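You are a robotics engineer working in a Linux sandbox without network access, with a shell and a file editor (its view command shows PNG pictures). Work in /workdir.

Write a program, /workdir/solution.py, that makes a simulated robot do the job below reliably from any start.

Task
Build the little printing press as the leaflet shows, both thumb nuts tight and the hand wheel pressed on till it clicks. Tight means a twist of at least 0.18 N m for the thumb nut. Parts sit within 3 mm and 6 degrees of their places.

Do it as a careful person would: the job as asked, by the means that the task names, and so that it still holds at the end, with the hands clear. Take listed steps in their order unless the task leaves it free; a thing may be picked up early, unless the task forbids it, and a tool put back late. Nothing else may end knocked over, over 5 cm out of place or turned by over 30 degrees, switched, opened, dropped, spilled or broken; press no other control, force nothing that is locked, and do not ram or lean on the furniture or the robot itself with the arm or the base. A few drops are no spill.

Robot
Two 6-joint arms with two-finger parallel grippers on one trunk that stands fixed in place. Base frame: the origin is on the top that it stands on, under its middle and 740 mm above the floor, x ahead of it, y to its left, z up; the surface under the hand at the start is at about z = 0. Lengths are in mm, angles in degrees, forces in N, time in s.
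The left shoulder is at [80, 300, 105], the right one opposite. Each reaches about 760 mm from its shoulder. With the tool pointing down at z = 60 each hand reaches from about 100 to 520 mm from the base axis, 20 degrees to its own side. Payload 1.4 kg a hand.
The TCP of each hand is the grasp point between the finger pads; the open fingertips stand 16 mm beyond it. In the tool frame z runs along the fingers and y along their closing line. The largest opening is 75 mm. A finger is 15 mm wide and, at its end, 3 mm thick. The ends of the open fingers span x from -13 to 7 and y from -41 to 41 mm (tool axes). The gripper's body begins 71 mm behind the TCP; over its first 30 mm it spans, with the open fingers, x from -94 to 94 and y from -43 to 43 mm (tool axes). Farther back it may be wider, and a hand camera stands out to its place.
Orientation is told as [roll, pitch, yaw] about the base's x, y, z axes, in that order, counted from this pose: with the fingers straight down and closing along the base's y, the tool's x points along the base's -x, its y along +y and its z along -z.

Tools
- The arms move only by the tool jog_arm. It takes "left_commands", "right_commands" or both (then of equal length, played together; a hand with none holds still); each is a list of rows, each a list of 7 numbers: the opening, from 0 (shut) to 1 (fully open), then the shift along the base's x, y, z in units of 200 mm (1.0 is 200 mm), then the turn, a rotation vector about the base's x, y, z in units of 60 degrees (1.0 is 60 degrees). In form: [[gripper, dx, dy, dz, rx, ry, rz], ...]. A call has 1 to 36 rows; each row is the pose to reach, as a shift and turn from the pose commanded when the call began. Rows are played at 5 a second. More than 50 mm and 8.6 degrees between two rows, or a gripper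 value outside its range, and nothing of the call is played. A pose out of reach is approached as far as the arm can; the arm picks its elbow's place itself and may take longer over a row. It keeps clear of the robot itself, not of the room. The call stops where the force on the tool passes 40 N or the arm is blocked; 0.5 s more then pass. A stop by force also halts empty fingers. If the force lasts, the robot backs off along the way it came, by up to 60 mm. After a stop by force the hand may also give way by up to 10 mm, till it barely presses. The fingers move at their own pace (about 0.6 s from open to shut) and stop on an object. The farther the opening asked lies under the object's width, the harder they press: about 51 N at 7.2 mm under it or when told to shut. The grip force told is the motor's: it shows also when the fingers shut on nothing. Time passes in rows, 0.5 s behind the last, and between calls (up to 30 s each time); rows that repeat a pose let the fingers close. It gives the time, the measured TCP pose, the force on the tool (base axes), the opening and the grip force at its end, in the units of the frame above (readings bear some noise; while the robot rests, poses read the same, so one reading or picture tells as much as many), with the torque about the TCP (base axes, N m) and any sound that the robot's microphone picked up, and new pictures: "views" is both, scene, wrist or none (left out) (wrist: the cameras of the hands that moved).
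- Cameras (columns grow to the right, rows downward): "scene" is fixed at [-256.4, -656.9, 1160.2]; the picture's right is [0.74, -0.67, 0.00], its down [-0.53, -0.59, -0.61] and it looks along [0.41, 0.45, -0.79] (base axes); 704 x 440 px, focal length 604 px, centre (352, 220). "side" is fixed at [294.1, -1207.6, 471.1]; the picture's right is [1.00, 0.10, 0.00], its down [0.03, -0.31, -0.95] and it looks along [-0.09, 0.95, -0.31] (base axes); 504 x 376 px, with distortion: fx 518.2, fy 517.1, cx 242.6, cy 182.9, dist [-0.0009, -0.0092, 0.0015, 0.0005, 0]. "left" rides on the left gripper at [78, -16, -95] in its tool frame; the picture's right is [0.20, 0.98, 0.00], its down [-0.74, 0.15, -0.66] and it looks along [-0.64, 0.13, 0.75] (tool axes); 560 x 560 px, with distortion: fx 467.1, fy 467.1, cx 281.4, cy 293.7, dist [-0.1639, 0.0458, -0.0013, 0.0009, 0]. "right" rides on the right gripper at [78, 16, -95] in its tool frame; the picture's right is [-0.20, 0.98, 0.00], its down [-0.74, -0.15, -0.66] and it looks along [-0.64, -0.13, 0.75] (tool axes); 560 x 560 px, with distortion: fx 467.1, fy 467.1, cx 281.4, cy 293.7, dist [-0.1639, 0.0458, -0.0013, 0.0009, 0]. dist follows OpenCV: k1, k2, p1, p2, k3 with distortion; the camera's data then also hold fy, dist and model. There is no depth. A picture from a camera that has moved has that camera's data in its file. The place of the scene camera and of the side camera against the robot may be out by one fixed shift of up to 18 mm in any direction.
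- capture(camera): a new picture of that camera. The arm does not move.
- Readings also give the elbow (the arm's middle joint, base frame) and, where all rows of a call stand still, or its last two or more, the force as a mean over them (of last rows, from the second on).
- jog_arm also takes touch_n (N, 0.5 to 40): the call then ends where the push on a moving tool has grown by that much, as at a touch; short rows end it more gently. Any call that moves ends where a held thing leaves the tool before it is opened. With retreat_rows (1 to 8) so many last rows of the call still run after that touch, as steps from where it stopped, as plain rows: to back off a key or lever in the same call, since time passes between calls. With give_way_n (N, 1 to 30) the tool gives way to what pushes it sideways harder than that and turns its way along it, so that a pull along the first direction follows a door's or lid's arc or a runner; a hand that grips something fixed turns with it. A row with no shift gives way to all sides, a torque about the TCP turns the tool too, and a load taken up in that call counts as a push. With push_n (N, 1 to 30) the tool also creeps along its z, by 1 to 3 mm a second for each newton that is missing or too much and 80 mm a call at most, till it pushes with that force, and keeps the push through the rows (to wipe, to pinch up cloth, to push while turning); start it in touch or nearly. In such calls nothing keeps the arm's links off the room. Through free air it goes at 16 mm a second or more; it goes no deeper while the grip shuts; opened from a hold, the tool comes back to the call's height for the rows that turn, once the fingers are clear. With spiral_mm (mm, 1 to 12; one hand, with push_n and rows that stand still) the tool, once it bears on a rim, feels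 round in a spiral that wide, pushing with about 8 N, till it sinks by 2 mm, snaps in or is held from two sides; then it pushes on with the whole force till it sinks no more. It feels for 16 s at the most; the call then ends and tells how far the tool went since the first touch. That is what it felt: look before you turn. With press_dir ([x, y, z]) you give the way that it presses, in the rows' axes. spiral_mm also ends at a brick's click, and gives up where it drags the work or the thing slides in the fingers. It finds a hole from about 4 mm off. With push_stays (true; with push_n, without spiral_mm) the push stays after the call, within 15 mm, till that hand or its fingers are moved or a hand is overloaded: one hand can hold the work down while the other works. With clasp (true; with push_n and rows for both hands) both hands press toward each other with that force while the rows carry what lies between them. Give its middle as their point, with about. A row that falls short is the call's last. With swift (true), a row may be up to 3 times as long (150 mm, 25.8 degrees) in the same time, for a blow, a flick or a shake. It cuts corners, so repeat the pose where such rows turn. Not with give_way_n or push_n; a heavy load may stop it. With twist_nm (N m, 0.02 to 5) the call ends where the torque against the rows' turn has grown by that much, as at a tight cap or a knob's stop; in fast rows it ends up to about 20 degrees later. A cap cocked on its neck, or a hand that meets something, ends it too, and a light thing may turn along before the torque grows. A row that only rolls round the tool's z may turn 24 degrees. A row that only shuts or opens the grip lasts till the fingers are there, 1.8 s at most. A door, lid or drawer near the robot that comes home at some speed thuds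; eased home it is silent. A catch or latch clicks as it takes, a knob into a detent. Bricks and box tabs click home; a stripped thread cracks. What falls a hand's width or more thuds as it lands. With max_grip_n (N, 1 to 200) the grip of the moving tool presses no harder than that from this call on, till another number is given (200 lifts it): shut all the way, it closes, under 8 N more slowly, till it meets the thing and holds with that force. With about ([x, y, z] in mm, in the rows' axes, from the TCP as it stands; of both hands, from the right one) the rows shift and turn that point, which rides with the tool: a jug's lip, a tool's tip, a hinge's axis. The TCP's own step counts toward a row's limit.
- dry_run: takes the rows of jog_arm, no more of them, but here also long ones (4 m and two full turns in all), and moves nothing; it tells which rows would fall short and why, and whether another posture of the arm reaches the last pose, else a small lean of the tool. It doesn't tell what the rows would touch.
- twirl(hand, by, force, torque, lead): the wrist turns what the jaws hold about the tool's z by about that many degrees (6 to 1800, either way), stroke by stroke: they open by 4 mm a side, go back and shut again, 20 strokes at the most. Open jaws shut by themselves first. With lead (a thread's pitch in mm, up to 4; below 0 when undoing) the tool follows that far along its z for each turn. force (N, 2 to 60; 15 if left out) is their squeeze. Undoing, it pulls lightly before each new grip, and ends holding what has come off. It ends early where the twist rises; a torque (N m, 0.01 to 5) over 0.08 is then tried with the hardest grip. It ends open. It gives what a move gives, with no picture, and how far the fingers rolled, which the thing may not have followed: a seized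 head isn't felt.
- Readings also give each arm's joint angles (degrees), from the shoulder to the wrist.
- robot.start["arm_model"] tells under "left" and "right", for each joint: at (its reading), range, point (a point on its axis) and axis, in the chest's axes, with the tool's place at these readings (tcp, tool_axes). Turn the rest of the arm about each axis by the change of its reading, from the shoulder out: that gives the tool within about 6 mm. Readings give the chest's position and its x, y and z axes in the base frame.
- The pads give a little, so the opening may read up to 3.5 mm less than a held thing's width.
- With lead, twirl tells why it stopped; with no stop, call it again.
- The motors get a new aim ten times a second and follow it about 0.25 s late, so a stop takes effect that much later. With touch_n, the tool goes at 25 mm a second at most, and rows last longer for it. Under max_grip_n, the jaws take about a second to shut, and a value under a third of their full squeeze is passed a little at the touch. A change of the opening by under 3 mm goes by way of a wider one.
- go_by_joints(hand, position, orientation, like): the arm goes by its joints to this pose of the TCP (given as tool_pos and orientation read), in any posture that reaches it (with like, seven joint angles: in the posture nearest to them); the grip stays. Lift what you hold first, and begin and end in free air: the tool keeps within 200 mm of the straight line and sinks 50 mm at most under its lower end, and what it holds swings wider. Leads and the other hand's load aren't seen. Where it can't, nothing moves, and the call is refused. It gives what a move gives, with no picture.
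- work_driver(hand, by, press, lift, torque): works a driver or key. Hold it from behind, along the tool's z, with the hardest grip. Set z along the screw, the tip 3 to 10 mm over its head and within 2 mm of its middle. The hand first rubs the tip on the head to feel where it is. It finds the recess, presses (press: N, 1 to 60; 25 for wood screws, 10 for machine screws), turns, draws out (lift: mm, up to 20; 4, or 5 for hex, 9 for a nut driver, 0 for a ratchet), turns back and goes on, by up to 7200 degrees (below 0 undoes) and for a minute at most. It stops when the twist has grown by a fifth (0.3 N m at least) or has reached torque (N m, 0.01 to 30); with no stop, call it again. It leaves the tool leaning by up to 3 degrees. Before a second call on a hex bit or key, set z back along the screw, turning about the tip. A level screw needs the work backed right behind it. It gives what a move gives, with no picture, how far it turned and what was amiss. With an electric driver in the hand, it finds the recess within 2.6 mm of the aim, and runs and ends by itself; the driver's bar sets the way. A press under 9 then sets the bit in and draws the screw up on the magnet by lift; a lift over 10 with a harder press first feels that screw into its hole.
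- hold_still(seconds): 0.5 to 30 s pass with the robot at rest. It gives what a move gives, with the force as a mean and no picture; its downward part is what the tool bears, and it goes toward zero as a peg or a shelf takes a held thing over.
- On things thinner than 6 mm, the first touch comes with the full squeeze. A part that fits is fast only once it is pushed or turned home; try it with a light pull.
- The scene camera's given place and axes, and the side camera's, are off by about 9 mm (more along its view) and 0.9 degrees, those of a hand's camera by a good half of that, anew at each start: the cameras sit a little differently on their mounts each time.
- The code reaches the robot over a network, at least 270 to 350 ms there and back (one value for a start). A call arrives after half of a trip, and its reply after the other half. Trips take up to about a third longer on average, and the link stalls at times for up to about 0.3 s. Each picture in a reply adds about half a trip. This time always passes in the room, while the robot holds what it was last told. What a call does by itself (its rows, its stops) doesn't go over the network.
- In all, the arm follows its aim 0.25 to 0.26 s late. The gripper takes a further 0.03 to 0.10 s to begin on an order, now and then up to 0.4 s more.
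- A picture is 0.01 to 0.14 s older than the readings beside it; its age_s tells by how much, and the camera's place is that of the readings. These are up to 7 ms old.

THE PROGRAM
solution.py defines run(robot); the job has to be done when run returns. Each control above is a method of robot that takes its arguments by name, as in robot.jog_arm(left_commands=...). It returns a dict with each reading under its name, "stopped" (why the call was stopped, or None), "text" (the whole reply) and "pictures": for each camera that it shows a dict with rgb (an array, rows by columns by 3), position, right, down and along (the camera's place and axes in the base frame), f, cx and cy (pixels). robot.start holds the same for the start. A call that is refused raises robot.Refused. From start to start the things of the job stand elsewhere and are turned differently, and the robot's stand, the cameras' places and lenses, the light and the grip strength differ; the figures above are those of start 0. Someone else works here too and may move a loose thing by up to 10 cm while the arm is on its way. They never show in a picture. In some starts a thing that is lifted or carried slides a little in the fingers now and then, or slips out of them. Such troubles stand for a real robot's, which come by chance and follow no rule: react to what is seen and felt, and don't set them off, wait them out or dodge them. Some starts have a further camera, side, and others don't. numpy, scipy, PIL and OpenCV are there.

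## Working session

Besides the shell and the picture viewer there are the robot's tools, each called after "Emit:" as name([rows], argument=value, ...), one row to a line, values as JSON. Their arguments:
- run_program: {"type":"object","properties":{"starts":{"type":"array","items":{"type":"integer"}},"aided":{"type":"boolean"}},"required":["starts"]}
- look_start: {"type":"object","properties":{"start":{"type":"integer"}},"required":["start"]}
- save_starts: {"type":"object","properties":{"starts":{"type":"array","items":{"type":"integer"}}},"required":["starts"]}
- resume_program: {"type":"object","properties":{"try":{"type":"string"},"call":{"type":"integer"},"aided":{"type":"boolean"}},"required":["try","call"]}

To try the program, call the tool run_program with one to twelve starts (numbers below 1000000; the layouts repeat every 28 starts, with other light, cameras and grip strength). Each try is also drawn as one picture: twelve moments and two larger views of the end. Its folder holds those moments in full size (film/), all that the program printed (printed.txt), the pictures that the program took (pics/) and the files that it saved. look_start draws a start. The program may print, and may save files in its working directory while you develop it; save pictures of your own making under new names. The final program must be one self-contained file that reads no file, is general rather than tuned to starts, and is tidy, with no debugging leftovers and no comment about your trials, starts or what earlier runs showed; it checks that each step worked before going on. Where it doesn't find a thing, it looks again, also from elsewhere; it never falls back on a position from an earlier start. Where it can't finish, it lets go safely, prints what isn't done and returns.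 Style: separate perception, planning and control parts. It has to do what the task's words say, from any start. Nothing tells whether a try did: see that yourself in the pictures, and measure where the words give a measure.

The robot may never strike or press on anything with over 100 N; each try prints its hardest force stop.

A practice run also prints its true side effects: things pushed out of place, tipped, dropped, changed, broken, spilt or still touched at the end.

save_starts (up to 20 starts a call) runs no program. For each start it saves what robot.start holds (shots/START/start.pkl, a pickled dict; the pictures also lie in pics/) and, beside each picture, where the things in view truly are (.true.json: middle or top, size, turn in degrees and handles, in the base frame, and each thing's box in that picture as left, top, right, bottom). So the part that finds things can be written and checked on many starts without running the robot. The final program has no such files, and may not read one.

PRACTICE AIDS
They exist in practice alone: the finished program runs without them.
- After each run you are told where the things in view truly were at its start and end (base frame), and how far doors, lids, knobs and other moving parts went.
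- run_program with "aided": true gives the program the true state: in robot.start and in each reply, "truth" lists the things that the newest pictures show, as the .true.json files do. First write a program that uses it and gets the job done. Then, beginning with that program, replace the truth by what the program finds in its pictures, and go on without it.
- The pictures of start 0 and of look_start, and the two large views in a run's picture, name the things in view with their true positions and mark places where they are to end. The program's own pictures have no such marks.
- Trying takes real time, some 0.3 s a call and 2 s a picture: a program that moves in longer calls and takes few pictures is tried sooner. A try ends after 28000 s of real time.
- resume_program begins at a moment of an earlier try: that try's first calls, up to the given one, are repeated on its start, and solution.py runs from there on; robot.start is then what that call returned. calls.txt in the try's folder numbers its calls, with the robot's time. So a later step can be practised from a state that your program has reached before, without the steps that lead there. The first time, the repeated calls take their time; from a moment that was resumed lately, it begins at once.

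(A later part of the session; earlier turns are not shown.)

```bash
cd /workdir; wc -l src/*.py; ls; ls tmp | head -100
```

```text
Ctx6: Builder/Hands rewritten; tmp/full.py = instrumented full run (solution.py: full(robot[,(run,ck)])), tmp/mock1.py N smoke test.
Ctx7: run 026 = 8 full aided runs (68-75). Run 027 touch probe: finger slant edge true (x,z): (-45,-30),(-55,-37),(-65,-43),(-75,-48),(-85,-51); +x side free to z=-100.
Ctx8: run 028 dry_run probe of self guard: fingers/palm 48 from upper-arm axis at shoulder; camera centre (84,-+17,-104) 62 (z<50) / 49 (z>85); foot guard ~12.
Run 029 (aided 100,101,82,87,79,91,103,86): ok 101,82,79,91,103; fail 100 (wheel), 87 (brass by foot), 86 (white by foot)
   113 src/p00_geometry.py
    83 src/p10_kinematics.py
   112 src/p15_shapes.py
   229 src/p16_parts.py
   204 src/p20_camera.py
   156 src/p30_calibration.py
   115 src/p40_fitting.py
    87 src/p50_scene.py
   275 src/p55_finding.py
   222 src/p60_clearance.py
    61 src/p62_survey.py
   331 src/p65_grasps.py
    29 src/p67_strokes.py
   198 src/p70_arm.py
   184 src/p80_eyes.py
   393 src/p85_hands.py
   167 src/p90_builder.py
  2959 total
build.py
dev.txt
pics
runs
shots
solution.py
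src
start0
tmp
P_006_start1.pkl
P_007_start13.pkl
P_011_start0.pkl
P_011_start10.pkl
P_011_start20.pkl
P_011_start34.pkl
T.pkl
__pycache__
a.png
b.png
base.py
c1.py
c2.py
c3.py
cal.pkl
d1.py
d_fing.py
d_frame.py
d_frame2.py
d_parts.py
d_wheel.py
dev.py
diag.py
dims.py
e1.py
e2.py
e3.py
e4.py
e5.py
e6.py
e7.py
e8.py
e9.py
edit.py
ex.py
ex2.py
f1.py
f2.py
f3.py
f4.py
f5.py
full.py
g1.py
g2.py
g3.py
g4.py
g5.py
h1.py
h2.py
h3.py
hand.py
hist.py
k1.py
kin.py
leaf.py
leaf0.png
leaf1.png
leaf2.png
lib.py
mem.log
mock.py
mock0.py
mock1.py
noway.py
o1.py
o2.py
rect.py
s0.png
s1.py
s2.py
s3.py
s4.py
s5.py
scenes0.png
scenes12.png
scenes18.png
scenes24.png
scenes6.png
selfb.pkl
show.py
sol_build.py
sv.py
t1.py
t10.py
t11.py
t12.py
t13.py
t14.py
t15.py
t2.py
t3.py
t4.py
t5.py
t6.py
t7.py
t8.py
t9.py
tab.py
tru.py
tru_patch.py
```

```bash
cd /workdir; cat src/p90_builder.py
```

```text
# =============================================================================
# CONTROL: the steps of the leaflet
# =============================================================================

ATTEMPTS = 8
TOLERANCE = 3.0         # mm
MOST_TILT = 4.0         # degrees by which a part may be found turned in its seat


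class Builder(Hands):

    def free_seats(self, thing):
        filled = [(t.kind, t.seat) for t in self.scene.built() if t is not thing]
        return [SeatTable(thing.kind, seat, filled) for seat in thing.kind.seats
                if not any(kind is thing.kind and np.array_equal(seat, taken) for kind, taken in filled)]

    def convey(self, thing, tables):
        """Takes a part, changing hands or grasps as needed, until it is held fit for a seat; with none, puts it aside."""
        next_arm, moved = None, [thing]
        for _ in range(12):
            if thing.seat is None and not any(arm.load for arm in self.arms):
                self.locate(thing, next_arm)
            transfer = Transfer(self.arms, self.scene, thing, tables, self.tried_grasps)
            chain = transfer.plan()
            note("plan", chain and [describe(h) for h in chain])
            if chain is None:
                neighbours = [t for t in self.scene.neighbours(thing) if t not in moved]
                if transfer.holder or not (tables and neighbours):
                    break
                moved += neighbours[:1]
                self.convey(neighbours[0], [])
            elif not transfer.holder:
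                self.take(thing, chain[0], transfer.approach(chain[0])[0])
            elif chain[0].table:
                return chain[0]
            else:
                self.leave(chain[0])
                if len(chain) == 1:
                    return None
                next_arm = chain[1].arm
        raise Setback(f"the hands find no way to move the {thing.kind.name}")

    def empty_hands(self, but=None):
        self.note_losses()
        for arm in self.arms:
            if arm.load and arm.load.thing is not but:
                self.convey(arm.load.thing, [])

    def clear_around_press(self):
        """Puts aside the parts that the growing press would shut in."""
        for thing in self.scene.neighbours(self.scene.frame):
            later = copy(self.scene)
            later.fixtures = self.scene.fixtures + finished_press(self.scene)
            if thing.kind is not BED and not Transfer(self.arms, later, thing, []).taking():
                with suppress(Setback):
                    self.convey(thing, [])

    def sits(self, thing):
        """Looks whether a part is in its seat. One that is not to be seen there is sought elsewhere."""
        kind, fit = thing.kind, self.examine(thing, seated_pose)
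        if fit is None:
            return True     # no camera can show it, so what was felt in fitting it has to do
        if fit.score < WELL_SEEN:
            self.scene.place(thing, self.seek(kind, thing.middle))
            thing.seat = None
            return False
        self.scene.place(thing, fit.pose)
        offset, angle = self.scene.misfit(thing)
        note("sits", offset, angle)
        return (np.abs(offset) < kind.leeway).all() and angle < MOST_TILT * (2 if kind.small or kind.slides else 1)

    def lies_true(self, thing, distance):
        offset, angle = self.scene.misfit(thing)
        return np.linalg.norm(offset[:2]) < distance and angle < 1.8 * distance

    def nudge(self, thing, move):
        """Grips a part where it is, makes a move with that arm and lets go; False if no hand can grip it."""
        transfer = Transfer(self.arms, self.scene, thing, [], self.tried_grasps)
        handling = transfer.taking()
        note("nudge", handling and describe(handling))
        if handling is None:
            return False
        opening = transfer.approach(handling)[0]
        with suppress(Setback):
            self.grip(thing, handling, opening)
            try:
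                move(handling.arm)
            finally:
                self.let_go(handling.arm, opening)
        return True

    def centre(self, thing):
        """Slides a part that lies loose in the press until it is seen well within the tolerance."""
        for _ in range(4):
            if self.lies_true(thing, TOLERANCE / 2) or not self.nudge(thing, self.slide_home):
                return
            self.look_over(thing, fitter=seated_pose)

    def stands_proud(self, thing):
        """Whether a part that slides down the frame has got into its guides but not to their end."""
        if thing.seat is None or not thing.kind.guided or thing.kind in (NUT, WHEEL):
            return False
        return thing.kind.leeway[2] < self.scene.misfit(thing)[0][2] < thing.kind.close_fit - thing.kind.sink

    def review(self):
        """Sees to the parts that lie loose in the press, as later steps may have moved them."""
        for thing in sorted((t for t in self.scene.built() if t.kind.slides), key=lambda t: t.seat[2, 3]):
            self.look_over(thing, fitter=seated_pose)
            note("review", thing.kind.name, *self.scene.misfit(thing))
            self.centre(thing)

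    def attempt(self, thing):
        if thing.seat is None or not self.sits(thing):
            fitting = Fitting(self, self.convey(thing, self.free_seats(thing)))
            fitting.carry_out()
            if not (self.sits(thing) or self.stands_proud(thing) and self.nudge(thing, self.push_home) and self.sits(thing)):
                raise Setback(f"the {thing.kind.name} is not in its place")
        if thing.kind.slides:
            self.centre(thing)
        if thing.kind is NUT:
            self.tighten(thing)
            if not self.sits(thing) or self.scene.misfit(thing)[0][2] > 1.5:
                raise Setback("the thumb nut is not down on the bridge")
        if thing.kind is WHEEL and not any(arm.clicked for arm in self.arms):
            raise Setback("the hand wheel has not clicked")

    def build_in(self, thing):
        """One part's step of the leaflet, tried anew after each setback."""
        for count in range(ATTEMPTS):
            try:
                self.empty_hands(but=thing)
                if count:
                    self.locate(self.scene.frame)
                return self.attempt(thing)
            except Setback as setback:
                print(f"Setback with the {thing.kind.name}: {setback}.")
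        raise Setback(f"the {thing.kind.name} could not be built in")

    def build(self):
        """Goes through the leaflet's steps in their order, and ends with the hands empty and clear."""
        undone = STOCK[1:]
        try:
            self.take_stock()
            for kind in dict.fromkeys(undone):
                if kind is BED:
                    self.clear_around_press()
                if kind is BRIDGE:
                    self.review()
                for thing in [t for t in self.scene.things if t.kind is kind]:
                    self.build_in(thing)
                    undone.remove(kind)
            self.review()
            undone = [t.kind for t in self.scene.built() if t.kind.slides and not self.lies_true(t, TOLERANCE)]
            if undone:
                raise Setback("not all parts lie in their places")
            print("The press is built.")
        except Setback as setback:
            print(f"Stopped, as {setback}. Not done: {', '.join(kind.name for kind in undone)}.")
        with suppress(Setback):
            self.empty_hands()
        for arm in self.arms:
            with suppress(Setback):
                self.park(arm)


def run(robot):
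    Builder(robot).build()
```

```bash
cd /workdir; cat src/p85_hands.py
```

```text
# =============================================================================
# CONTROL: taking, leaving and fitting parts
# =============================================================================

IN_HAND = (1.5, 0.4, 1.0, 0.7, 3.0, 0.7)        # how far a held part may be from where it is thought to be
SLID_IN_HAND = (6.0, 0.6, 5.0, 1.5, 12.0, 1.5)
TAP_FORCE = 2.2         # N
SEATING_FORCE = 2.5     # N
RUN_UP = 6.0
MOST_PRESS = 14.0       # N
TRIAL_PULL = 26.0       # how far the soft arm draws at a part to find out whether it is fast
NUT_TURNS = 6.0
SEATED = 0.18           # N m: the twist that shows a nut to have reached the bridge
TIGHT = 0.35            # N m: the twist that it is drawn to, well above the 0.18 asked for


def note(*words):
    pass


class Search:
    """Where to try next for an opening that was missed; each miss makes the places around it less likely."""

    def __init__(self, way_out, doubt=0.9, window=0.55):
        steps = np.arange(-3, 3.01, 0.15)
        across = swing(Z, way_out)[:, :2].T
        self.places, self.window = np.array(list(itertools.product(steps, steps))) @ across, window
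        self.chance = np.exp(-0.5 * (self.places ** 2).sum(1) / doubt ** 2)

    def hits(self, aims):
        return np.exp(-(np.linalg.norm(self.places - aims[..., None, :], axis=-1) / self.window) ** 3)

    def next(self):
        return self.places[np.argmax(self.hits(self.places) @ self.chance)]

    def missed(self, aim):
        self.chance *= 1 - 0.85 * self.hits(aim)


class Hands(Workplace):
    """Single handlings of parts. Each is checked; a failed one ends in free air and raises Setback."""

    def __init__(self, robot):
        super().__init__(robot)
        self.tried_grasps = []

    def as_read(self, arm, picture, t):
        """A pose seen in a picture that was just taken, as the arm's readings have it."""
        return arm.tool @ inverse(picture.tool) @ t

    def sight_frame(self, arm, picture):
        fit = frame_fit(self.scene, [picture])
        note("frame", fit.score, fit.support, difference(self.scene.frame.pose, fit.pose) / RADIANS)
        if fit.support > 60 and fit.score < 0.3:
            raise Setback("the frame is no longer where it was")
        return self.as_read(arm, picture, fit.pose)

    def see_load(self, arm, picture):
        """Measures how the held part sits in the fingers; one that cannot be made out counts as held askew."""
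        load = arm.load
        kind, expected = load.thing.kind, picture.tool @ load.pose
        if not arm.holding:
            raise Setback(f"the {kind.name} has slipped out of the fingers")
        if load.grasp.skew:
            return
        fit = fit_around(kind.shape, expected, [picture], belief(IN_HAND, picture.tool))
        if fit.score < 0.45:
            slid = fit_around(kind.shape, expected, [picture], belief(SLID_IN_HAND, picture.tool))
            fit = slid if slid.score > fit.score + 0.08 else fit
        note("in hand", fit.score, fit.support, difference(load.pose, inverse(picture.tool) @ fit.pose) / RADIANS, arm.opening)
        if abs(arm.opening - load.grasp.width + 1) > 4.5 or (fit.support > 30 and fit.score < 0.3):
            load.grasp = replace(load.grasp, skew=True)
        else:
            load.pose = inverse(picture.tool) @ kind.nearest(fit.pose, expected)

    def close_on(self, arm, tool, grasp):
        for back, tolerance in ((18, 1.5), (0, 1.0)):
            arm.line(tool @ shift(z=-back))
            arm.settle(tolerance)
            if gap(arm.tool, arm.aim)[0] > 4:
                raise Setback("the fingers have met something on their way")
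        arm.set_opening(0)
        note("closed", arm.opening, grasp.width, difference(tool, arm.tool) / RADIANS)
        if abs(arm.opening - grasp.width + 1) > (15 if grasp.skew else 4.5):
            raise Setback("the fingers did not close on the part")

    def grip(self, thing, handling, opening):
        """Comes to a part, looks at it once more and closes the fingers on it."""
        arm, kind, grasp = handling.arm, thing.kind, handling.grasp
        arm.set_opening(opening)
        self.go(arm, within_reach(arm, handling.tool @ shift(z=-BACK_OFF)))
        picture = self.look(arm)
        fit = fit_shape(kind.shape, handling.part, [picture], belief((1.2, 1.2, 0.4, 0.7, 0.7, 2)))
        note("pregrasp", fit.score, fit.support, difference(handling.part, fit.pose) / RADIANS)
        self.tried_grasps.append(handling.tool)
        if fit.support > 30 and fit.score < 0.35:
            raise Setback(f"the {kind.name} is no longer where it was")
        try:
            self.close_on(arm, self.as_read(arm, picture, kind.nearest(fit.pose, handling.part)) @ grasp.tool, grasp)
        except Setback:
            self.let_go(arm, opening)
            raise
        arm.load, thing.lying = Load(thing, inverse(grasp.tool), grasp), False

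    def take(self, thing, handling, opening):
        """Grips a part and draws it clear of the ground, or out of the frame."""
        arm, kind = handling.arm, thing.kind
        self.grip(thing, handling, opening)
        if thing.seat is None:
            arm.draw(45 * Z)
        elif not self.pull_out(arm, kind.entry + HOVER):
            self.let_go(arm, opening)
            raise Setback(f"the {kind.name} is stuck")
        thing.seat = None
        arm.settle(4)
        self.see_load(arm, self.look(arm))

    def slide_home(self, arm):
        """Slides a gripped flat part that lies a little off its seat to where it belongs, without lifting it."""
        picture, thing = self.look(arm), arm.load.thing
        self.see_load(arm, picture)
        now = arm.tool @ arm.load.pose
        goal = thing.kind.nearest(self.sight_frame(arm, picture) @ thing.seat, now)
        start, end = (apply(t, thing.kind.middle)[:2] for t in (now, goal))
        arm.line(shift(*end) @ turn(Z, heading(goal @ inverse(now))) @ shift(*-start) @ arm.tool, speed=0.1)
        arm.settle(0.6, apply(arm.load.pose, thing.kind.middle))
        note("slid", end - start, end - apply(arm.tool @ arm.load.pose, thing.kind.middle)[:2])

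    def push_home(self, arm):
        """Presses down a gripped part that has stopped short of its seat."""
        thing = arm.load.thing
        down = shift(z=-self.scene.misfit(thing)[0][2]) @ arm.tool
        arm.press(down, apply(arm.load.pose, thing.kind.middle), -2 * SEATING_FORCE * Z)

    def pull_out(self, arm, distance):
        """Draws the held part out of the frame the way it went in; False if it is fast."""
        out, start = self.scene.frame.pose[:3, :3] @ arm.load.thing.kind.way_out, arm.tool
        arm.draw(TRIAL_PULL * out)
        note("pull", (arm.aim - arm.tool)[:3, 3] @ out)
        if (arm.aim - arm.tool)[:3, 3] @ out > TRIAL_PULL / 2:
            arm.line(start)
            return False
        arm.draw(max(distance - TRIAL_PULL, 0) * out + APPROACH * Z)
        return True

    def let_go(self, arm, opening, way=None):
        """Opens the fingers and draws them back, along the tool unless a way is given."""
        if arm.load:
            arm.load.thing.pose, arm.load.thing.lying = arm.tool @ arm.load.pose, True
        arm.load = None
        arm.line(arm.tool)
        arm.set_opening(opening)
        arm.rest, arm.bias = arm.sent, np.zeros(6)
        arm.draw(-BACK_OFF * arm.tool[:3, 2] if way is None else way)

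    def leave(self, handling):
        """Sets the held part down at a free place."""
        arm, load = handling.arm, handling.arm.load
        self.go(arm, within_reach(arm, shift(z=BACK_OFF) @ handling.tool))
        self.see_load(arm, self.look(arm))
        tool = handling.part @ inverse(load.pose)
        tool = shift(z=max(0.0, self.scene.ground(tool[:3, 3]) + 0.5 - lowest_point(tool, arm.opening))) @ tool
        arm.line(shift(z=5) @ tool)
        arm.settle(1.5)
        arm.line(shift(z=-2) @ tool, speed=0.1)
        self.let_go(arm, min(load.grasp.width + 14, MAX_OPENING))

    def note_losses(self):
        """Finds out whether the hands still hold their parts; a lost one is to be sought under the hand."""
        for arm in self.arms:
            if arm.load:
                arm.set_opening(0)
                if not arm.holding:
                    thing = arm.load.thing
                    thing.pose, thing.seat = shift(*arm.tool[:2, 3], BOARD_TOP) @ thing.kind.standing(Z), None
                    arm.load = None

    def tighten(self, nut):
        """Runs a nut down its stud and draws it tight."""
        seat = self.scene.frame.pose @ nut.seat
        strokes = plan_strokes([Room(arm, self.scene, [nut], arm.other.parking) for arm in self.arms], seat)
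        if strokes is None:
            raise Setback("neither arm can turn the thumb nut")
        arm = strokes.arm
        note("strokes", arm.hand, strokes.angle, angle_between(strokes.tool[:3, 2], -Z))
        arm.set_opening(TURNING_OPENING)
        self.go(arm, within_reach(arm, shift(z=35) @ seat @ strokes.tool))
        axis = self.sight_frame(arm, self.look(arm)) @ nut.seat
        turning = Turning(arm, axis, shift(z=1) @ axis @ strokes.tool, strokes.angle)
        try:
            arm.line(turning.tool)
            arm.settle()
            arm.set_opening(0)
            turning.tighten(self.scene.misfit(nut)[0][2])
        finally:
            self.let_go(arm, TURNING_OPENING, 30 * Z)


class Fitting:
    """Brings a held part to its seat, steering by the frame as the hand's own camera sees it."""

    def __init__(self, hands, handling):
        self.hands, self.arm, self.load, self.table = hands, handling.arm, handling.arm.load, handling.table
        self.kind, self.frame = self.load.thing.kind, hands.scene.frame.pose
        self.seat = inverse(self.frame) @ handling.part

    @property
    def pivot(self):
        return apply(self.load.pose, self.kind.middle)

    @property
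    def out(self):
        return self.frame[:3, :3] @ self.kind.way_out

    @property
    def grasp_at_seat(self):
        return self.seat @ inverse(self.load.pose), self.load.grasp.width

    def tool_at(self, height, aside=0.0):
        return self.frame @ pose(height * self.kind.way_out + aside) @ self.seat @ inverse(self.load.pose)

    def position(self):
        """The part's distance from its seat, and its offset across the way there."""
        part = inverse(self.frame) @ self.arm.tool @ self.load.pose
        offset = apply(part, self.kind.middle) - apply(self.seat, self.kind.middle)
        height = float(offset @ self.kind.way_out)
        return height, offset - height * self.kind.way_out

    def hover(self, height, aside=0.0, tolerance=1.0):
        self.arm.line(self.tool_at(height, aside))
        self.arm.settle(tolerance, self.pivot)

    def sight(self):
        picture = self.hands.look(self.arm)
        self.hands.see_load(self.arm, picture)
        if self.load.grasp.skew or np.isinf(self.table.cost(*self.grasp_at_seat, held=True)):
            raise Setback(f"the {self.kind.name} has slid too far in the fingers")
        self.frame = self.hands.sight_frame(self.arm, picture)

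    def tap(self, aside, level):
        """Presses the part lightly against the opening; returns its position then."""
        arm, kind = self.arm, self.kind
        ready = self.tool_at(level + (5 if kind is WHEEL else 3), aside)
        arm.line(pose(RUN_UP * self.out) @ ready, ready)
        arm.settle(0.8, self.pivot, RUN_UP * self.out)
        softness = arm.compliance(self.pivot, self.out)
        arm.press(self.tool_at(level - 3, aside), self.pivot, -(TAP_FORCE + (kind.sink - 3) / softness) * self.out)
        note("tap", aside, round(softness, 1), round(self.position()[0] - level, 1), self.position()[1])
        return self.position()

    def enter(self, tries=20):
        """Taps around the expected place until the part sinks into its close fit."""
        search, level, drift = Search(self.kind.way_out), self.kind.close_fit, np.zeros(3)
        if self.kind is NUT:
            level = max(self.tap(3 * s * X, level)[0] for s in BOTH)
        for count in range(1, tries + 1):
            aim = search.next()
            height, offset = self.tap(aim - drift, level)
            if height < level - self.kind.sink:
                return offset
            search.missed(offset)
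            drift = np.clip(drift + 0.3 * (offset - aim), -2.5, 2.5)
            if count % 4 == 0:
                self.hover(self.kind.close_fit + HOVER)
                self.sight()
        raise Setback(f"the {self.kind.name} does not go in")

    def lower(self, aside):
        """Goes down to the seat, or as near as the hand can; an unguided part is set right on the way."""
        height = min(self.table.release(*self.grasp_at_seat)[0], self.kind.drop + SPARE_DROP)
        if self.kind.guided:
            force = SEATING_FORCE * (height == 0)
            self.arm.press(self.tool_at(height or -1.5, aside), self.pivot, -force * self.out, 0.15)
            return
        self.hover(height + HOVER)
        self.sight()
        aside = np.zeros(3)
        for _ in range(3):
            self.hover(height or 3, aside, 0.6)
            if height == 0:
                self.arm.line(self.tool_at(-2, aside), speed=0.1)
            note("set", aside, *self.position())
            if np.linalg.norm(self.position()[1]) < 0.8:
                break
            aside -= 0.6 * self.position()[1]

    def start_thread(self, aside):
        axis = pose(apply(self.arm.tool, self.pivot))
        Turning(self.arm, axis, self.arm.tool, FIRST_STROKE).turn(FIRST_STROKE, 3, SEATED, 5)

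    def press_on(self, aside):
        """Presses harder and harder until the part clicks."""
        arm, force = self.arm, 0.0
        arm.line(self.tool_at(0, aside), speed=0.1)
        home, push = arm.rest, arm.push(self.pivot, -self.out)
        while not arm.clicked and force < MOST_PRESS:
            arm.follow([home + push * f for f in force + np.arange(0.5, 2.1, 0.5)])
            force += 2
            note("press", force, *self.position(), arm.heard)
        arm.follow([home + push * f for f in np.arange(force, -0.1, -1.0)])
        if not arm.clicked:
            raise Setback(f"the {self.kind.name} does not click")

    def back_out(self):
        """Takes the part back into free air; False if it is fast."""
        short = self.kind.entry + HOVER - self.position()[0]
        if short > HOVER + 1:
            return self.hands.pull_out(self.arm, short)
        self.arm.draw(max(short, 0) * self.out + APPROACH * Z)
        return True

    def release(self):
        height, thing = self.position()[0], self.load.thing
        note("release", *self.position())
        way = None if self.kind is WHEEL else (self.kind.entry + 20 - height) * self.out
        self.hands.let_go(self.arm, self.table.widest(*self.grasp_at_seat), way)
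        thing.pose, thing.seat = self.hands.scene.frame.pose @ self.seat, self.table.seat

    def carry_out(self):
        """Fits the part and lets it go. After a setback it is drawn out again, unless it is fast or gone."""
        arm, kind = self.arm, self.kind
        self.hands.go(arm, within_reach(arm, shift(z=APPROACH) @ self.tool_at(kind.entry + HOVER)))
        self.sight()
        arm.heard.clear()
        try:
            for height in sorted({kind.entry, kind.close_fit or kind.entry}, reverse=True):
                self.hover(height + HOVER)
                self.sight()
            aside = self.enter() if kind.close_fit else np.zeros(3)
            {NUT: self.start_thread, WHEEL: self.press_on}.get(kind, self.lower)(aside)
        except Setback:
            arm.set_opening(0)
            if arm.holding and not arm.clicked and self.back_out():
                raise
        self.release()


class Turning:
    """Turns a nut on its stud with strokes about the stud's axis, along which the tool need not lie."""

    def __init__(self, arm, axis, tool, stroke):
        self.arm, self.axis, self.tool, self.stroke = arm, axis, tool, stroke
        self.turned = 0.0

    @property
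    def angle(self):
        return wrap(-heading(self.arm.tool @ inverse(self.tool)) - self.stroke / 2) + self.stroke / 2

    def postures(self, end, degrees_per_row, press=0.0):
        start = self.angle
        pace = np.convolve(np.ones(int(abs(end - start) / degrees_per_row) + 1), [1, 1])
        angles = start + (end - start) * np.cumsum(pace) / pace.sum()
        tools = [shift(z=-press) @ clockwise(self.axis, a) @ self.tool for a in angles]
        return [within_limits(self.arm.calibration.joints(t), 0.3) for t in tools]

    def turn(self, most, degrees_per_row, torque, press=0.0):
        """Turns on within the stroke; False if the torque was reached."""
        start = self.angle
        free = self.arm.follow(self.postures(min(start + most, self.stroke), degrees_per_row, press), twist_nm=torque)
        self.turned += self.angle - start
        note("turn", self.turned, torque, free, (apply(self.arm.tool @ inverse(self.tool), self.axis[:3, 3]) - self.axis[:3, 3]).round(1))
        return free

    def grip_anew(self):
        """Opens, goes back to where a stroke begins and shuts."""
        here, back = self.postures(self.angle, 1)[-1:], self.postures(0, 7.8)
        wide = TURNING_OPENING / MAX_OPENING
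        self.arm.follow(here * 2 + back + back[-1:] * 4, [0.0] + [wide] * (len(back) + 3) + [0.0] * 2)

    def tighten(self, height):
        """Runs the nut down from a height, then turns slowly until it resists in two grips, one after the other."""
        creep, stops, left = 0.0, 0, 360 * height
        while stops < 2:
            if self.angle > self.stroke - 8:
                self.grip_anew()
            if abs(self.arm.opening - NUT.grips[0].width + 1) > 3.5:
                raise Setback("the thumb nut is not between the fingers")
            if self.turned > left + 720:
                raise Setback("the thumb nut does not get tight")
            before = self.turned
            if creep <= 0:
                near = self.turned + self.stroke > left - 360
                creep, stops = (0.0 if self.turn(360, 5.0 if near else 7.5, SEATED, 2.0) else 60.0), 0
            elif self.turn(creep + 2, 1.2, TIGHT):
                creep -= max(self.turned - before, 1.0)
            else:
                creep, stops = 40.0, stops + 1
                if stops < 2:
                    self.grip_anew()


def describe(h):
    return None
```

```bash
cd /workdir; cat src/p65_grasps.py src/p67_strokes.py
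```

```text
# =============================================================================
# PLANNING: grasps, and the way of a part from where it lies to its seat
# =============================================================================

FINGERTIP = np.array([-1.3, 0.0, 16.0])
LET_GO = 5.0            # how much the fingers open to let go
HOVER = 6.0             # distance before the close fit at which a part is lined up
APPROACH = 19.0         # height over that place at which the way to a seat begins
BACK_OFF = 40.0         # length of the straight way to a grasp
FIRST_STROKE = 40.0     # degrees that a nut is turned before it is first let go
TURNING_OPENING = 45.0
SPARE_DROP = 3.0
FALL = 6.0              # how far a flat part may fall where the fingertips reach below it
RELAY_COST = 8.0
HEAD_START = 1.6        # by how much a handling that has been checked is preferred


@dataclass(eq=False)
class Grasp:
    """The tool's pose in a part's frame, and the width between the pads."""
    tool: np.ndarray
    width: float
    cost: float = 0.0
    skew: bool = False


@lru_cache(maxsize=None)
def grasps_of(kind):
    """All different grasps of a kind of part."""
    part, grasps, seen = Obstacles([(kind.shape, np.eye(4))]), [], np.zeros((1, 4, 4))
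    for grip in kind.grips:
        for lead, roll, pitch in itertools.product(grip.leads, (0, 180), np.arange(0, 360, 7.5)):
            tool = (pose(grip.point, swing(Y, grip.across)) @ turn(Z, roll) @ turn(Y, pitch)
                    @ shift(*(lead * Z - FINGERTIP)))
            if np.abs(seen - tool).max((1, 2)).min() > 0.02:
                seen = np.vstack([seen, kind.symmetries @ tool])
                if part.from_pieces(hand_pieces(tool, grip.width + LET_GO), 3) > 1.0:
                    grasps.append(Grasp(tool, grip.width, grip.cost + 0.1 * grip.leads.index(lead), grip.skew))
    return grasps


def awkwardness(tools):
    """A cost for a tool that leans, above all about its x."""
    return 2.5 * (1 + tools[..., 2, 2]) + 25 * tools[..., 2, 1] ** 2


def lowest_point(tools, opening):
    corners = np.vstack([apply(t, shape.corners) for shape, t in hand_pieces(np.eye(4), opening)])
    return (tools[..., 2, :3] @ corners.T).min(-1) + tools[..., 2, 3]


class SeatTable:
    """How near to a seat each pose of the tool can bring a part. All poses are in the frame's axes."""

    def __init__(self, kind, seat, filled):
        self.kind, self.seat, self.known = kind, seat, {}
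        self.obstacles = Obstacles([(FRAME.shape, np.eye(4)), (TABLE, np.eye(4))] + [(k.shape, t) for k, t in filled])

    def release(self, tool, width):
        """The least distance from the seat that the hand can reach, and its clearance up to there."""
        key = (tool.round(1).tobytes(), width)
            kind, least, self.known[key] = self.kind, 8.0, (np.inf, 0.0)
            highest = kind.drop + SPARE_DROP
            near = np.arange(highest, -0.1, -1.0 if highest < 25 else -3.0)
            for height in np.r_[np.arange(highest + 12, kind.entry + 2 * HOVER, 12), near]:
                pieces = hand_pieces(pose(height * kind.way_out) @ tool, width + LET_GO)
                least = self.obstacles.from_pieces(pieces, least)
                if least < 0.5 or (height < kind.drop and least < min(2.5, self.known[key][1] - 0.3)):
                    break
                if height <= highest:
                    self.known[key] = (float(height), least)

    def widest(self, tool, width):
        """The opening with which to let go and draw back."""
        height = self.release(tool, width)[0]
        roomy = (w for w in (width + 9, width + 4) if self.release(tool, w)[0] <= height and self.release(tool, w)[1] > 2.5)
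        return min(next(roomy, width) + LET_GO, MAX_OPENING)

    def cost(self, tool, width, held):
        """A part that is held already may be fitted with less to spare than one that is yet to be taken."""
        height, clearance = self.release(tool, width)
        if clearance < (0.5 if held else 1.5) or height > self.kind.drop + SPARE_DROP * held:
            return np.inf
        return 1.5 * height / self.kind.drop + 4 / max(clearance, 1.0)


@dataclass(eq=False)
class Handling:
    """An arm at a part, to take it or to leave it; at a seat, with that seat's table."""
    arm: "Arm"
    grasp: Grasp
    part: np.ndarray
    table: SeatTable = None

    @property
    def tool(self):
        return self.part @ self.grasp.tool


def finished_press(scene):
    return [(kind.shape, scene.frame.pose @ seat) for kind in dict.fromkeys(STOCK) for seat in kind.seats]


def free_places(scene, thing, up, step=5.0):
    """Level poses at which a part can be set down with room around it: between the arms and before each."""
    kind, points = thing.kind, ground_points((110, -420), (520, 620), step)

    def distance_from(marked):
        return ndimage.distance_transform_edt(np.pad(~marked, 1))[1:-1, 1:-1] * step

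    def ground_plan(pieces):
        marked = np.zeros(points.shape[:2], np.uint8)
        for shape, t in pieces:
            cells = (apply(t, shape.corners) - points[0, 0])[:, 1::-1] / step
            cv2.fillConvexPoly(marked, cv2.convexHull(cells.round().astype(np.int32)), 1)
        return marked > 0

    inside = scene.inside_board(points)
    room = distance_from(ground_plan(scene.obstacles([thing]) + scene.bounds + finished_press(scene)))
    edge = distance_from((np.abs(inside) < step) | (inside < (-120 if kind.round_about is not X else 0)))
    strips = ground_plan([(k.shape, t) for k, t in scene.rests]) | scene.on_wood(points)
    uneven = distance_from(strips) < 12
    merits = np.minimum(room, 55) - 20 * (inside < 0) - 25 * uneven
    merits[(room < 12) | (edge < 6) | (uneven & kind.small)] = -1000
    places = []
    for yaw in range(0, 360, 30):
        footprint = np.zeros((45, 45), np.uint8)
        cells = apply(turn(Z, yaw) @ kind.standing(up), kind.shape.corners)[:, 1::-1] / step + 22
        cv2.fillConvexPoly(footprint, cv2.convexHull(cells.round().astype(np.int32)), 1)
        worst = cv2.erode(merits.astype(np.float32), footprint)
        for centre in ((270, 0), (270, 250), (270, -250)):
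            merit = worst - 0.15 * np.linalg.norm(points[..., :2] - centre, axis=-1)
            for _ in range(2):
                spot = points[np.unravel_index(np.argmax(merit), merit.shape)]
                if merit.max() > -500:
                    places.append(shift(*spot[:2], scene.ground(spot)) @ turn(Z, yaw))
                merit[np.linalg.norm(points - spot, axis=-1) < 70] = -1000
    return np.unique(np.reshape(places, (-1, 4, 4)), axis=0)


class Transfer:
    """Finds the cheapest chain of takings and leavings that brings a part to one of its seats.

    A station is a resting pose of the part: 0 where it lies, 1 the seats, the others places
    where it can be set down to be taken anew. A hold is a grasp in one of the arms.
    With no seats given, the chain ends at one of those other places.
    """

    SOURCE, GOAL = 0, 1

    def __init__(self, arms, scene, thing, tables, shun=()):
        self.arms, self.scene, self.thing, self.kind, self.shun = arms, scene, thing, thing.kind, shun
        self.holder = next((arm for arm in arms if arm.load and arm.load.thing is thing), None)
        self.grasps = list(grasps_of(self.kind))
        if self.holder:
            self.grasps.append(replace(self.holder.load.grasp, tool=inverse(self.holder.load.pose)))
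        self.tools = np.array([g.tool for g in self.grasps])
        touched = [thing] + scene.beneath(thing)
        self.rooms = {arm: Room(arm, scene, touched, arm.other.parking) for arm in arms}
        self.others = Obstacles(scene.obstacles(touched))
        self.rows = {key: [] for key in ("station", "hold", "part", "take", "leave")}
        self.seats, self.tables, self.checked, self.stations = tables, {}, set(), 2
        if not self.holder:
            self.add_source()
        for table in tables:
            self.add_seat(table)

    def add(self, stations, grasps, parts, take, leave, moves):
        """Adds, for each arm, those of the rows that it still reaches after each of the moves."""
        tools = parts @ self.tools[grasps]
        first = len(self.rows["hold"])
        for k, arm in enumerate(self.arms):
            cost = awkwardness(tools) + np.max([reach_cost(arm, move @ tools) for move in moves], 0)
            keep = np.isfinite(cost)
            new = dict(station=stations, hold=grasps + k * len(self.grasps), part=parts,
                       take=cost + take + np.array([g.cost for g in self.grasps])[grasps], leave=cost + leave)
            for key, values in new.items():
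                old = self.rows[key]
                self.rows[key] = np.concatenate([old, values[keep]]) if len(old) else values[keep]
        return range(first, len(self.rows["hold"]))

    def pairs(self, parts, steepest):
        """The grasps and part poses with the fingers pointing down enough and closing nearly level."""
        tools = parts[:, None] @ self.tools
        p, g = np.nonzero((tools[..., 2, 2] < -np.cos(np.radians(steepest))) & (np.abs(tools[..., 2, 1]) < 0.5))
        return p, g, tools[p, g]

    def add_source(self):
        parts = self.thing.pose @ self.kind.symmetries
        p, g, tools = self.pairs(parts, 60)
        keep = lowest_point(tools, 30) > self.scene.floor_at(self.thing) + self.kind.skim
        self.add(np.full(keep.sum(), self.SOURCE), g[keep], parts[p[keep]], 0.0, np.inf, [shift(), shift(z=15)])

    def add_seat(self, table):
        out = self.scene.frame.pose[:3, :3] @ self.kind.way_out
        parts = self.scene.frame.pose @ table.seat @ self.kind.symmetries
        p, g, _ = self.pairs(parts, 95)
        p, g = (index[[not self.grasps[k].skew for k in g]] for index in (p, g))
        moves = [pose(out * self.kind.drop), pose(out * (self.kind.entry + HOVER))]
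        if self.kind is NUT:
            moves += [moves[1] @ clockwise(parts[0], FIRST_STROKE * share) for share in (0.5, 1)]
        for row in self.add(np.full(len(p), self.GOAL), g, parts[p], np.inf, 0.0, moves):
            self.tables[row] = table

    def add_relays(self):
        """Stations between the arms and before each of them, in each of the part's resting poses."""
        kind = self.kind
        upright = (self.thing.pose @ kind.symmetries)[:, 2, :3] @ kind.ups[0]
        turning = upright.max() < 0.8
        tilts = [np.eye(4)] + [turn(axis, 14 * s) for axis in (X, Y) for s in BOTH if turning]
        for up in kind.ups if turning else kind.ups[:1]:
            places = free_places(self.scene, self.thing, up)
            stations = self.stations + np.arange(len(places))
            self.stations += len(places)
            for k, tilt in enumerate(tilts):
                resting = tilt @ kind.standing(up)
                parts = shift(z=-apply(resting, kind.shape.corners)[:, 2].min()) @ resting @ kind.symmetries
                p, g, tools = self.pairs(parts, 45)
                spare = lowest_point(tools, 30) - kind.skim
                keep = (np.abs(tools[:, 2, 1]) < 0.12) & (spare > -FALL * (not kind.small))
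                if keep.any() and len(places):
                    p, g, spare = p[keep], g[keep], np.tile(spare[keep], len(places))
                    placed = shifted((places[:, None] @ parts[p]).reshape(-1, 4, 4), np.outer(np.maximum(-spare, 0), Z))
                    self.add(np.repeat(stations, len(p)), np.tile(g, len(places)), placed,
                             np.where(spare > 0.3, 0.0, np.inf) + (np.inf if k else 0.0),
                             2.0 * bool(k) + 0.3 * np.maximum(-spare, 0), [shift(z=8)])

    def handling(self, row):
        arm, grasp = divmod(self.rows["hold"][row], len(self.grasps))
        return Handling(self.arms[arm], self.grasps[grasp], self.rows["part"][row], self.tables.get(row))

    def approach(self, handling):
        """The opening with which to come to a lying part, and the clearance from other things."""
        part, best = Obstacles([(self.kind.shape, handling.part)]), (MAX_OPENING, -FAR)
        for spare in (18, 12, 7):
            opening, least = min(handling.grasp.width + spare, MAX_OPENING), spare / 2
            for back in (0, 12, 25, BACK_OFF):
                pieces = hand_pieces(handling.tool @ shift(z=-back), opening)
                least = min(self.others.from_pieces(pieces, least), part.from_pieces(pieces, least) + 2)
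            best = max(best, (opening, least), key=lambda option: option[1])
            if least > 4:
                break
        return best

    def extra_cost(self, row):
        """What a close look at the clearances adds to a row's cost."""
        h = self.handling(row)
        table = h.table
        if table:
            local = inverse(self.scene.frame.pose) @ h.tool
            cost = table.cost(local, h.grasp.width, h.grasp not in grasps_of(self.kind))
            out = self.scene.frame.pose[:3, :3] @ self.kind.way_out
            if not np.isfinite(cost):
                return cost
            ways = (table.release(local, h.grasp.width)[0] * out, (self.kind.entry + HOVER) * out + APPROACH * Z)
            tools, opening = [shifted(h.tool, way) for way in ways], h.grasp.width + LET_GO
        else:
            opening, clearance = self.approach(h)
            if clearance < 1.5:
                return np.inf
            cost, tools = 6 / clearance, [shifted(h.tool, 2.5 * Z), h.tool @ shift(z=-BACK_OFF)]
            cost += 3 * sum(gap(h.tool, earlier)[0] < 8 and gap(h.tool, earlier)[1] < 10 for earlier in self.shun)
        room = self.rooms[h.arm]
        near, far = (room.clearance(within_reach(h.arm, tool), opening, limit=12) for tool in tools)
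        return cost + 24 / far - 2 if near > 0.5 and far > 3 else np.inf

    def chain(self):
        """The rows of the cheapest chain by the costs as they stand."""
        r, holds = self.rows, len(self.arms) * len(self.grasps)
        if not len(r["hold"]):
            return None
        own = np.arange(holds) % len(self.grasps) >= len(grasps_of(self.kind))
        take = np.where(own[r["hold"]], np.inf, r["take"])
        lying, ends = np.full(self.stations, np.inf), np.arange(self.stations) >= self.GOAL
        ends[2:] = not self.seats
        for _ in range(5 if self.stations > 2 else 1):
            onward = np.where(ends, 0.0, lying + RELAY_COST)
            leaving, held = r["leave"] + onward[r["station"]], np.full(holds, np.inf)
            np.minimum.at(held, r["hold"], leaving)
            taking = take + held[r["hold"]]
            np.minimum.at(lying, r["station"], taking)
        rows, station = [], self.SOURCE
        while not ends[station]:
            if self.holder and not rows:
                hold = (self.arms.index(self.holder) + 1) * len(self.grasps) - 1
                if not np.isfinite(held[hold]):
                    return None
            elif np.isfinite(lying[station]) and len(rows) < 12:
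                rows.append(int(np.argmin(np.where(r["station"] == station, taking, np.inf))))
                hold = r["hold"][rows[-1]]
            else:
                return None
            rows.append(int(np.argmin(np.where(r["hold"] == hold, leaving, np.inf))))
            station = r["station"][rows[-1]]
        return rows

    def check(self, row):
        self.checked.add(row)
        extra = self.extra_cost(row)
        for key in ("take", "leave"):
            self.rows[key][row] += extra - HEAD_START
        return np.isfinite(extra)

    def search(self, patience):
        """Checks the rows of the cheapest chain, those at its ends first, until a chain stands."""
        for _ in range(patience):
            rows = self.chain()
            if rows is None:
                return None
            if self.checked.issuperset(rows):
                return [self.handling(row) for row in rows]
            all(row in self.checked or self.check(row) for row in rows[-1:] + rows[:-1])
        return None

    def taking(self):
        """The best way to take the part where it lies, whatever may follow, or None."""
        while np.isfinite(self.rows["take"]).any():
            row = int(np.argmin(self.rows["take"]))
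            if row in self.checked:
                return self.handling(row)
            self.check(row)
        return None

    def plan(self):
        """Takings and leavings in turn (a held part's begin with a leaving), or None."""
        direct = self.search(2000)
        if direct is None:
            self.add_relays()
        return direct or self.search(1500)
@dataclass
class Strokes:
    """How an arm turns a nut: its tool's pose on the seated nut when a stroke begins, and a stroke's angle."""
    arm: "Arm"
    tool: np.ndarray
    angle: float


def clockwise(axis, degrees):
    """A turn about the z of a pose that tightens a right-hand thread."""
    return axis @ turn(Z, -degrees) @ inverse(axis)


def plan_strokes(rooms, nut, step=10, longest=150):
    """The longest strokes about a nut's axis that an arm can make; the tool leans as little as will do."""
    best, merit = None, -np.inf
    circuit = np.array([turn(Z, -a) for a in range(0, 360, step)])
    grasps = [g for g in grasps_of(NUT) if g.tool[2, 2] < -np.cos(np.radians(46))]
    for grasp, room in itertools.product(sorted(grasps, key=lambda g: g.tool[2, 2]), rooms):
        arm, tools, cost = room.arm, nut @ circuit @ grasp.tool, 2 * angle_between(grasp.tool[:3, 2], -Z)
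        postures = arm.calibration.joints(tools)
        fine = (joint_margin(postures) > 5) & np.isfinite(reach_cost(arm, shifted(tools, 8 * Z)))
        if min(fine.sum() * step, longest) - cost > merit:
            fine = [ok and room.clearance(q, TURNING_OPENING, limit=3) > 1 for ok, q in zip(fine, postures)]
            for first in range(len(fine)):
                angle = min(longest, step * ((fine[first:] + fine[:first] + [False]).index(False) - 1))
                if angle >= 30 and angle - cost > merit:
                    best, merit = Strokes(arm, inverse(nut) @ tools[first], angle), angle - cost
    return best
```

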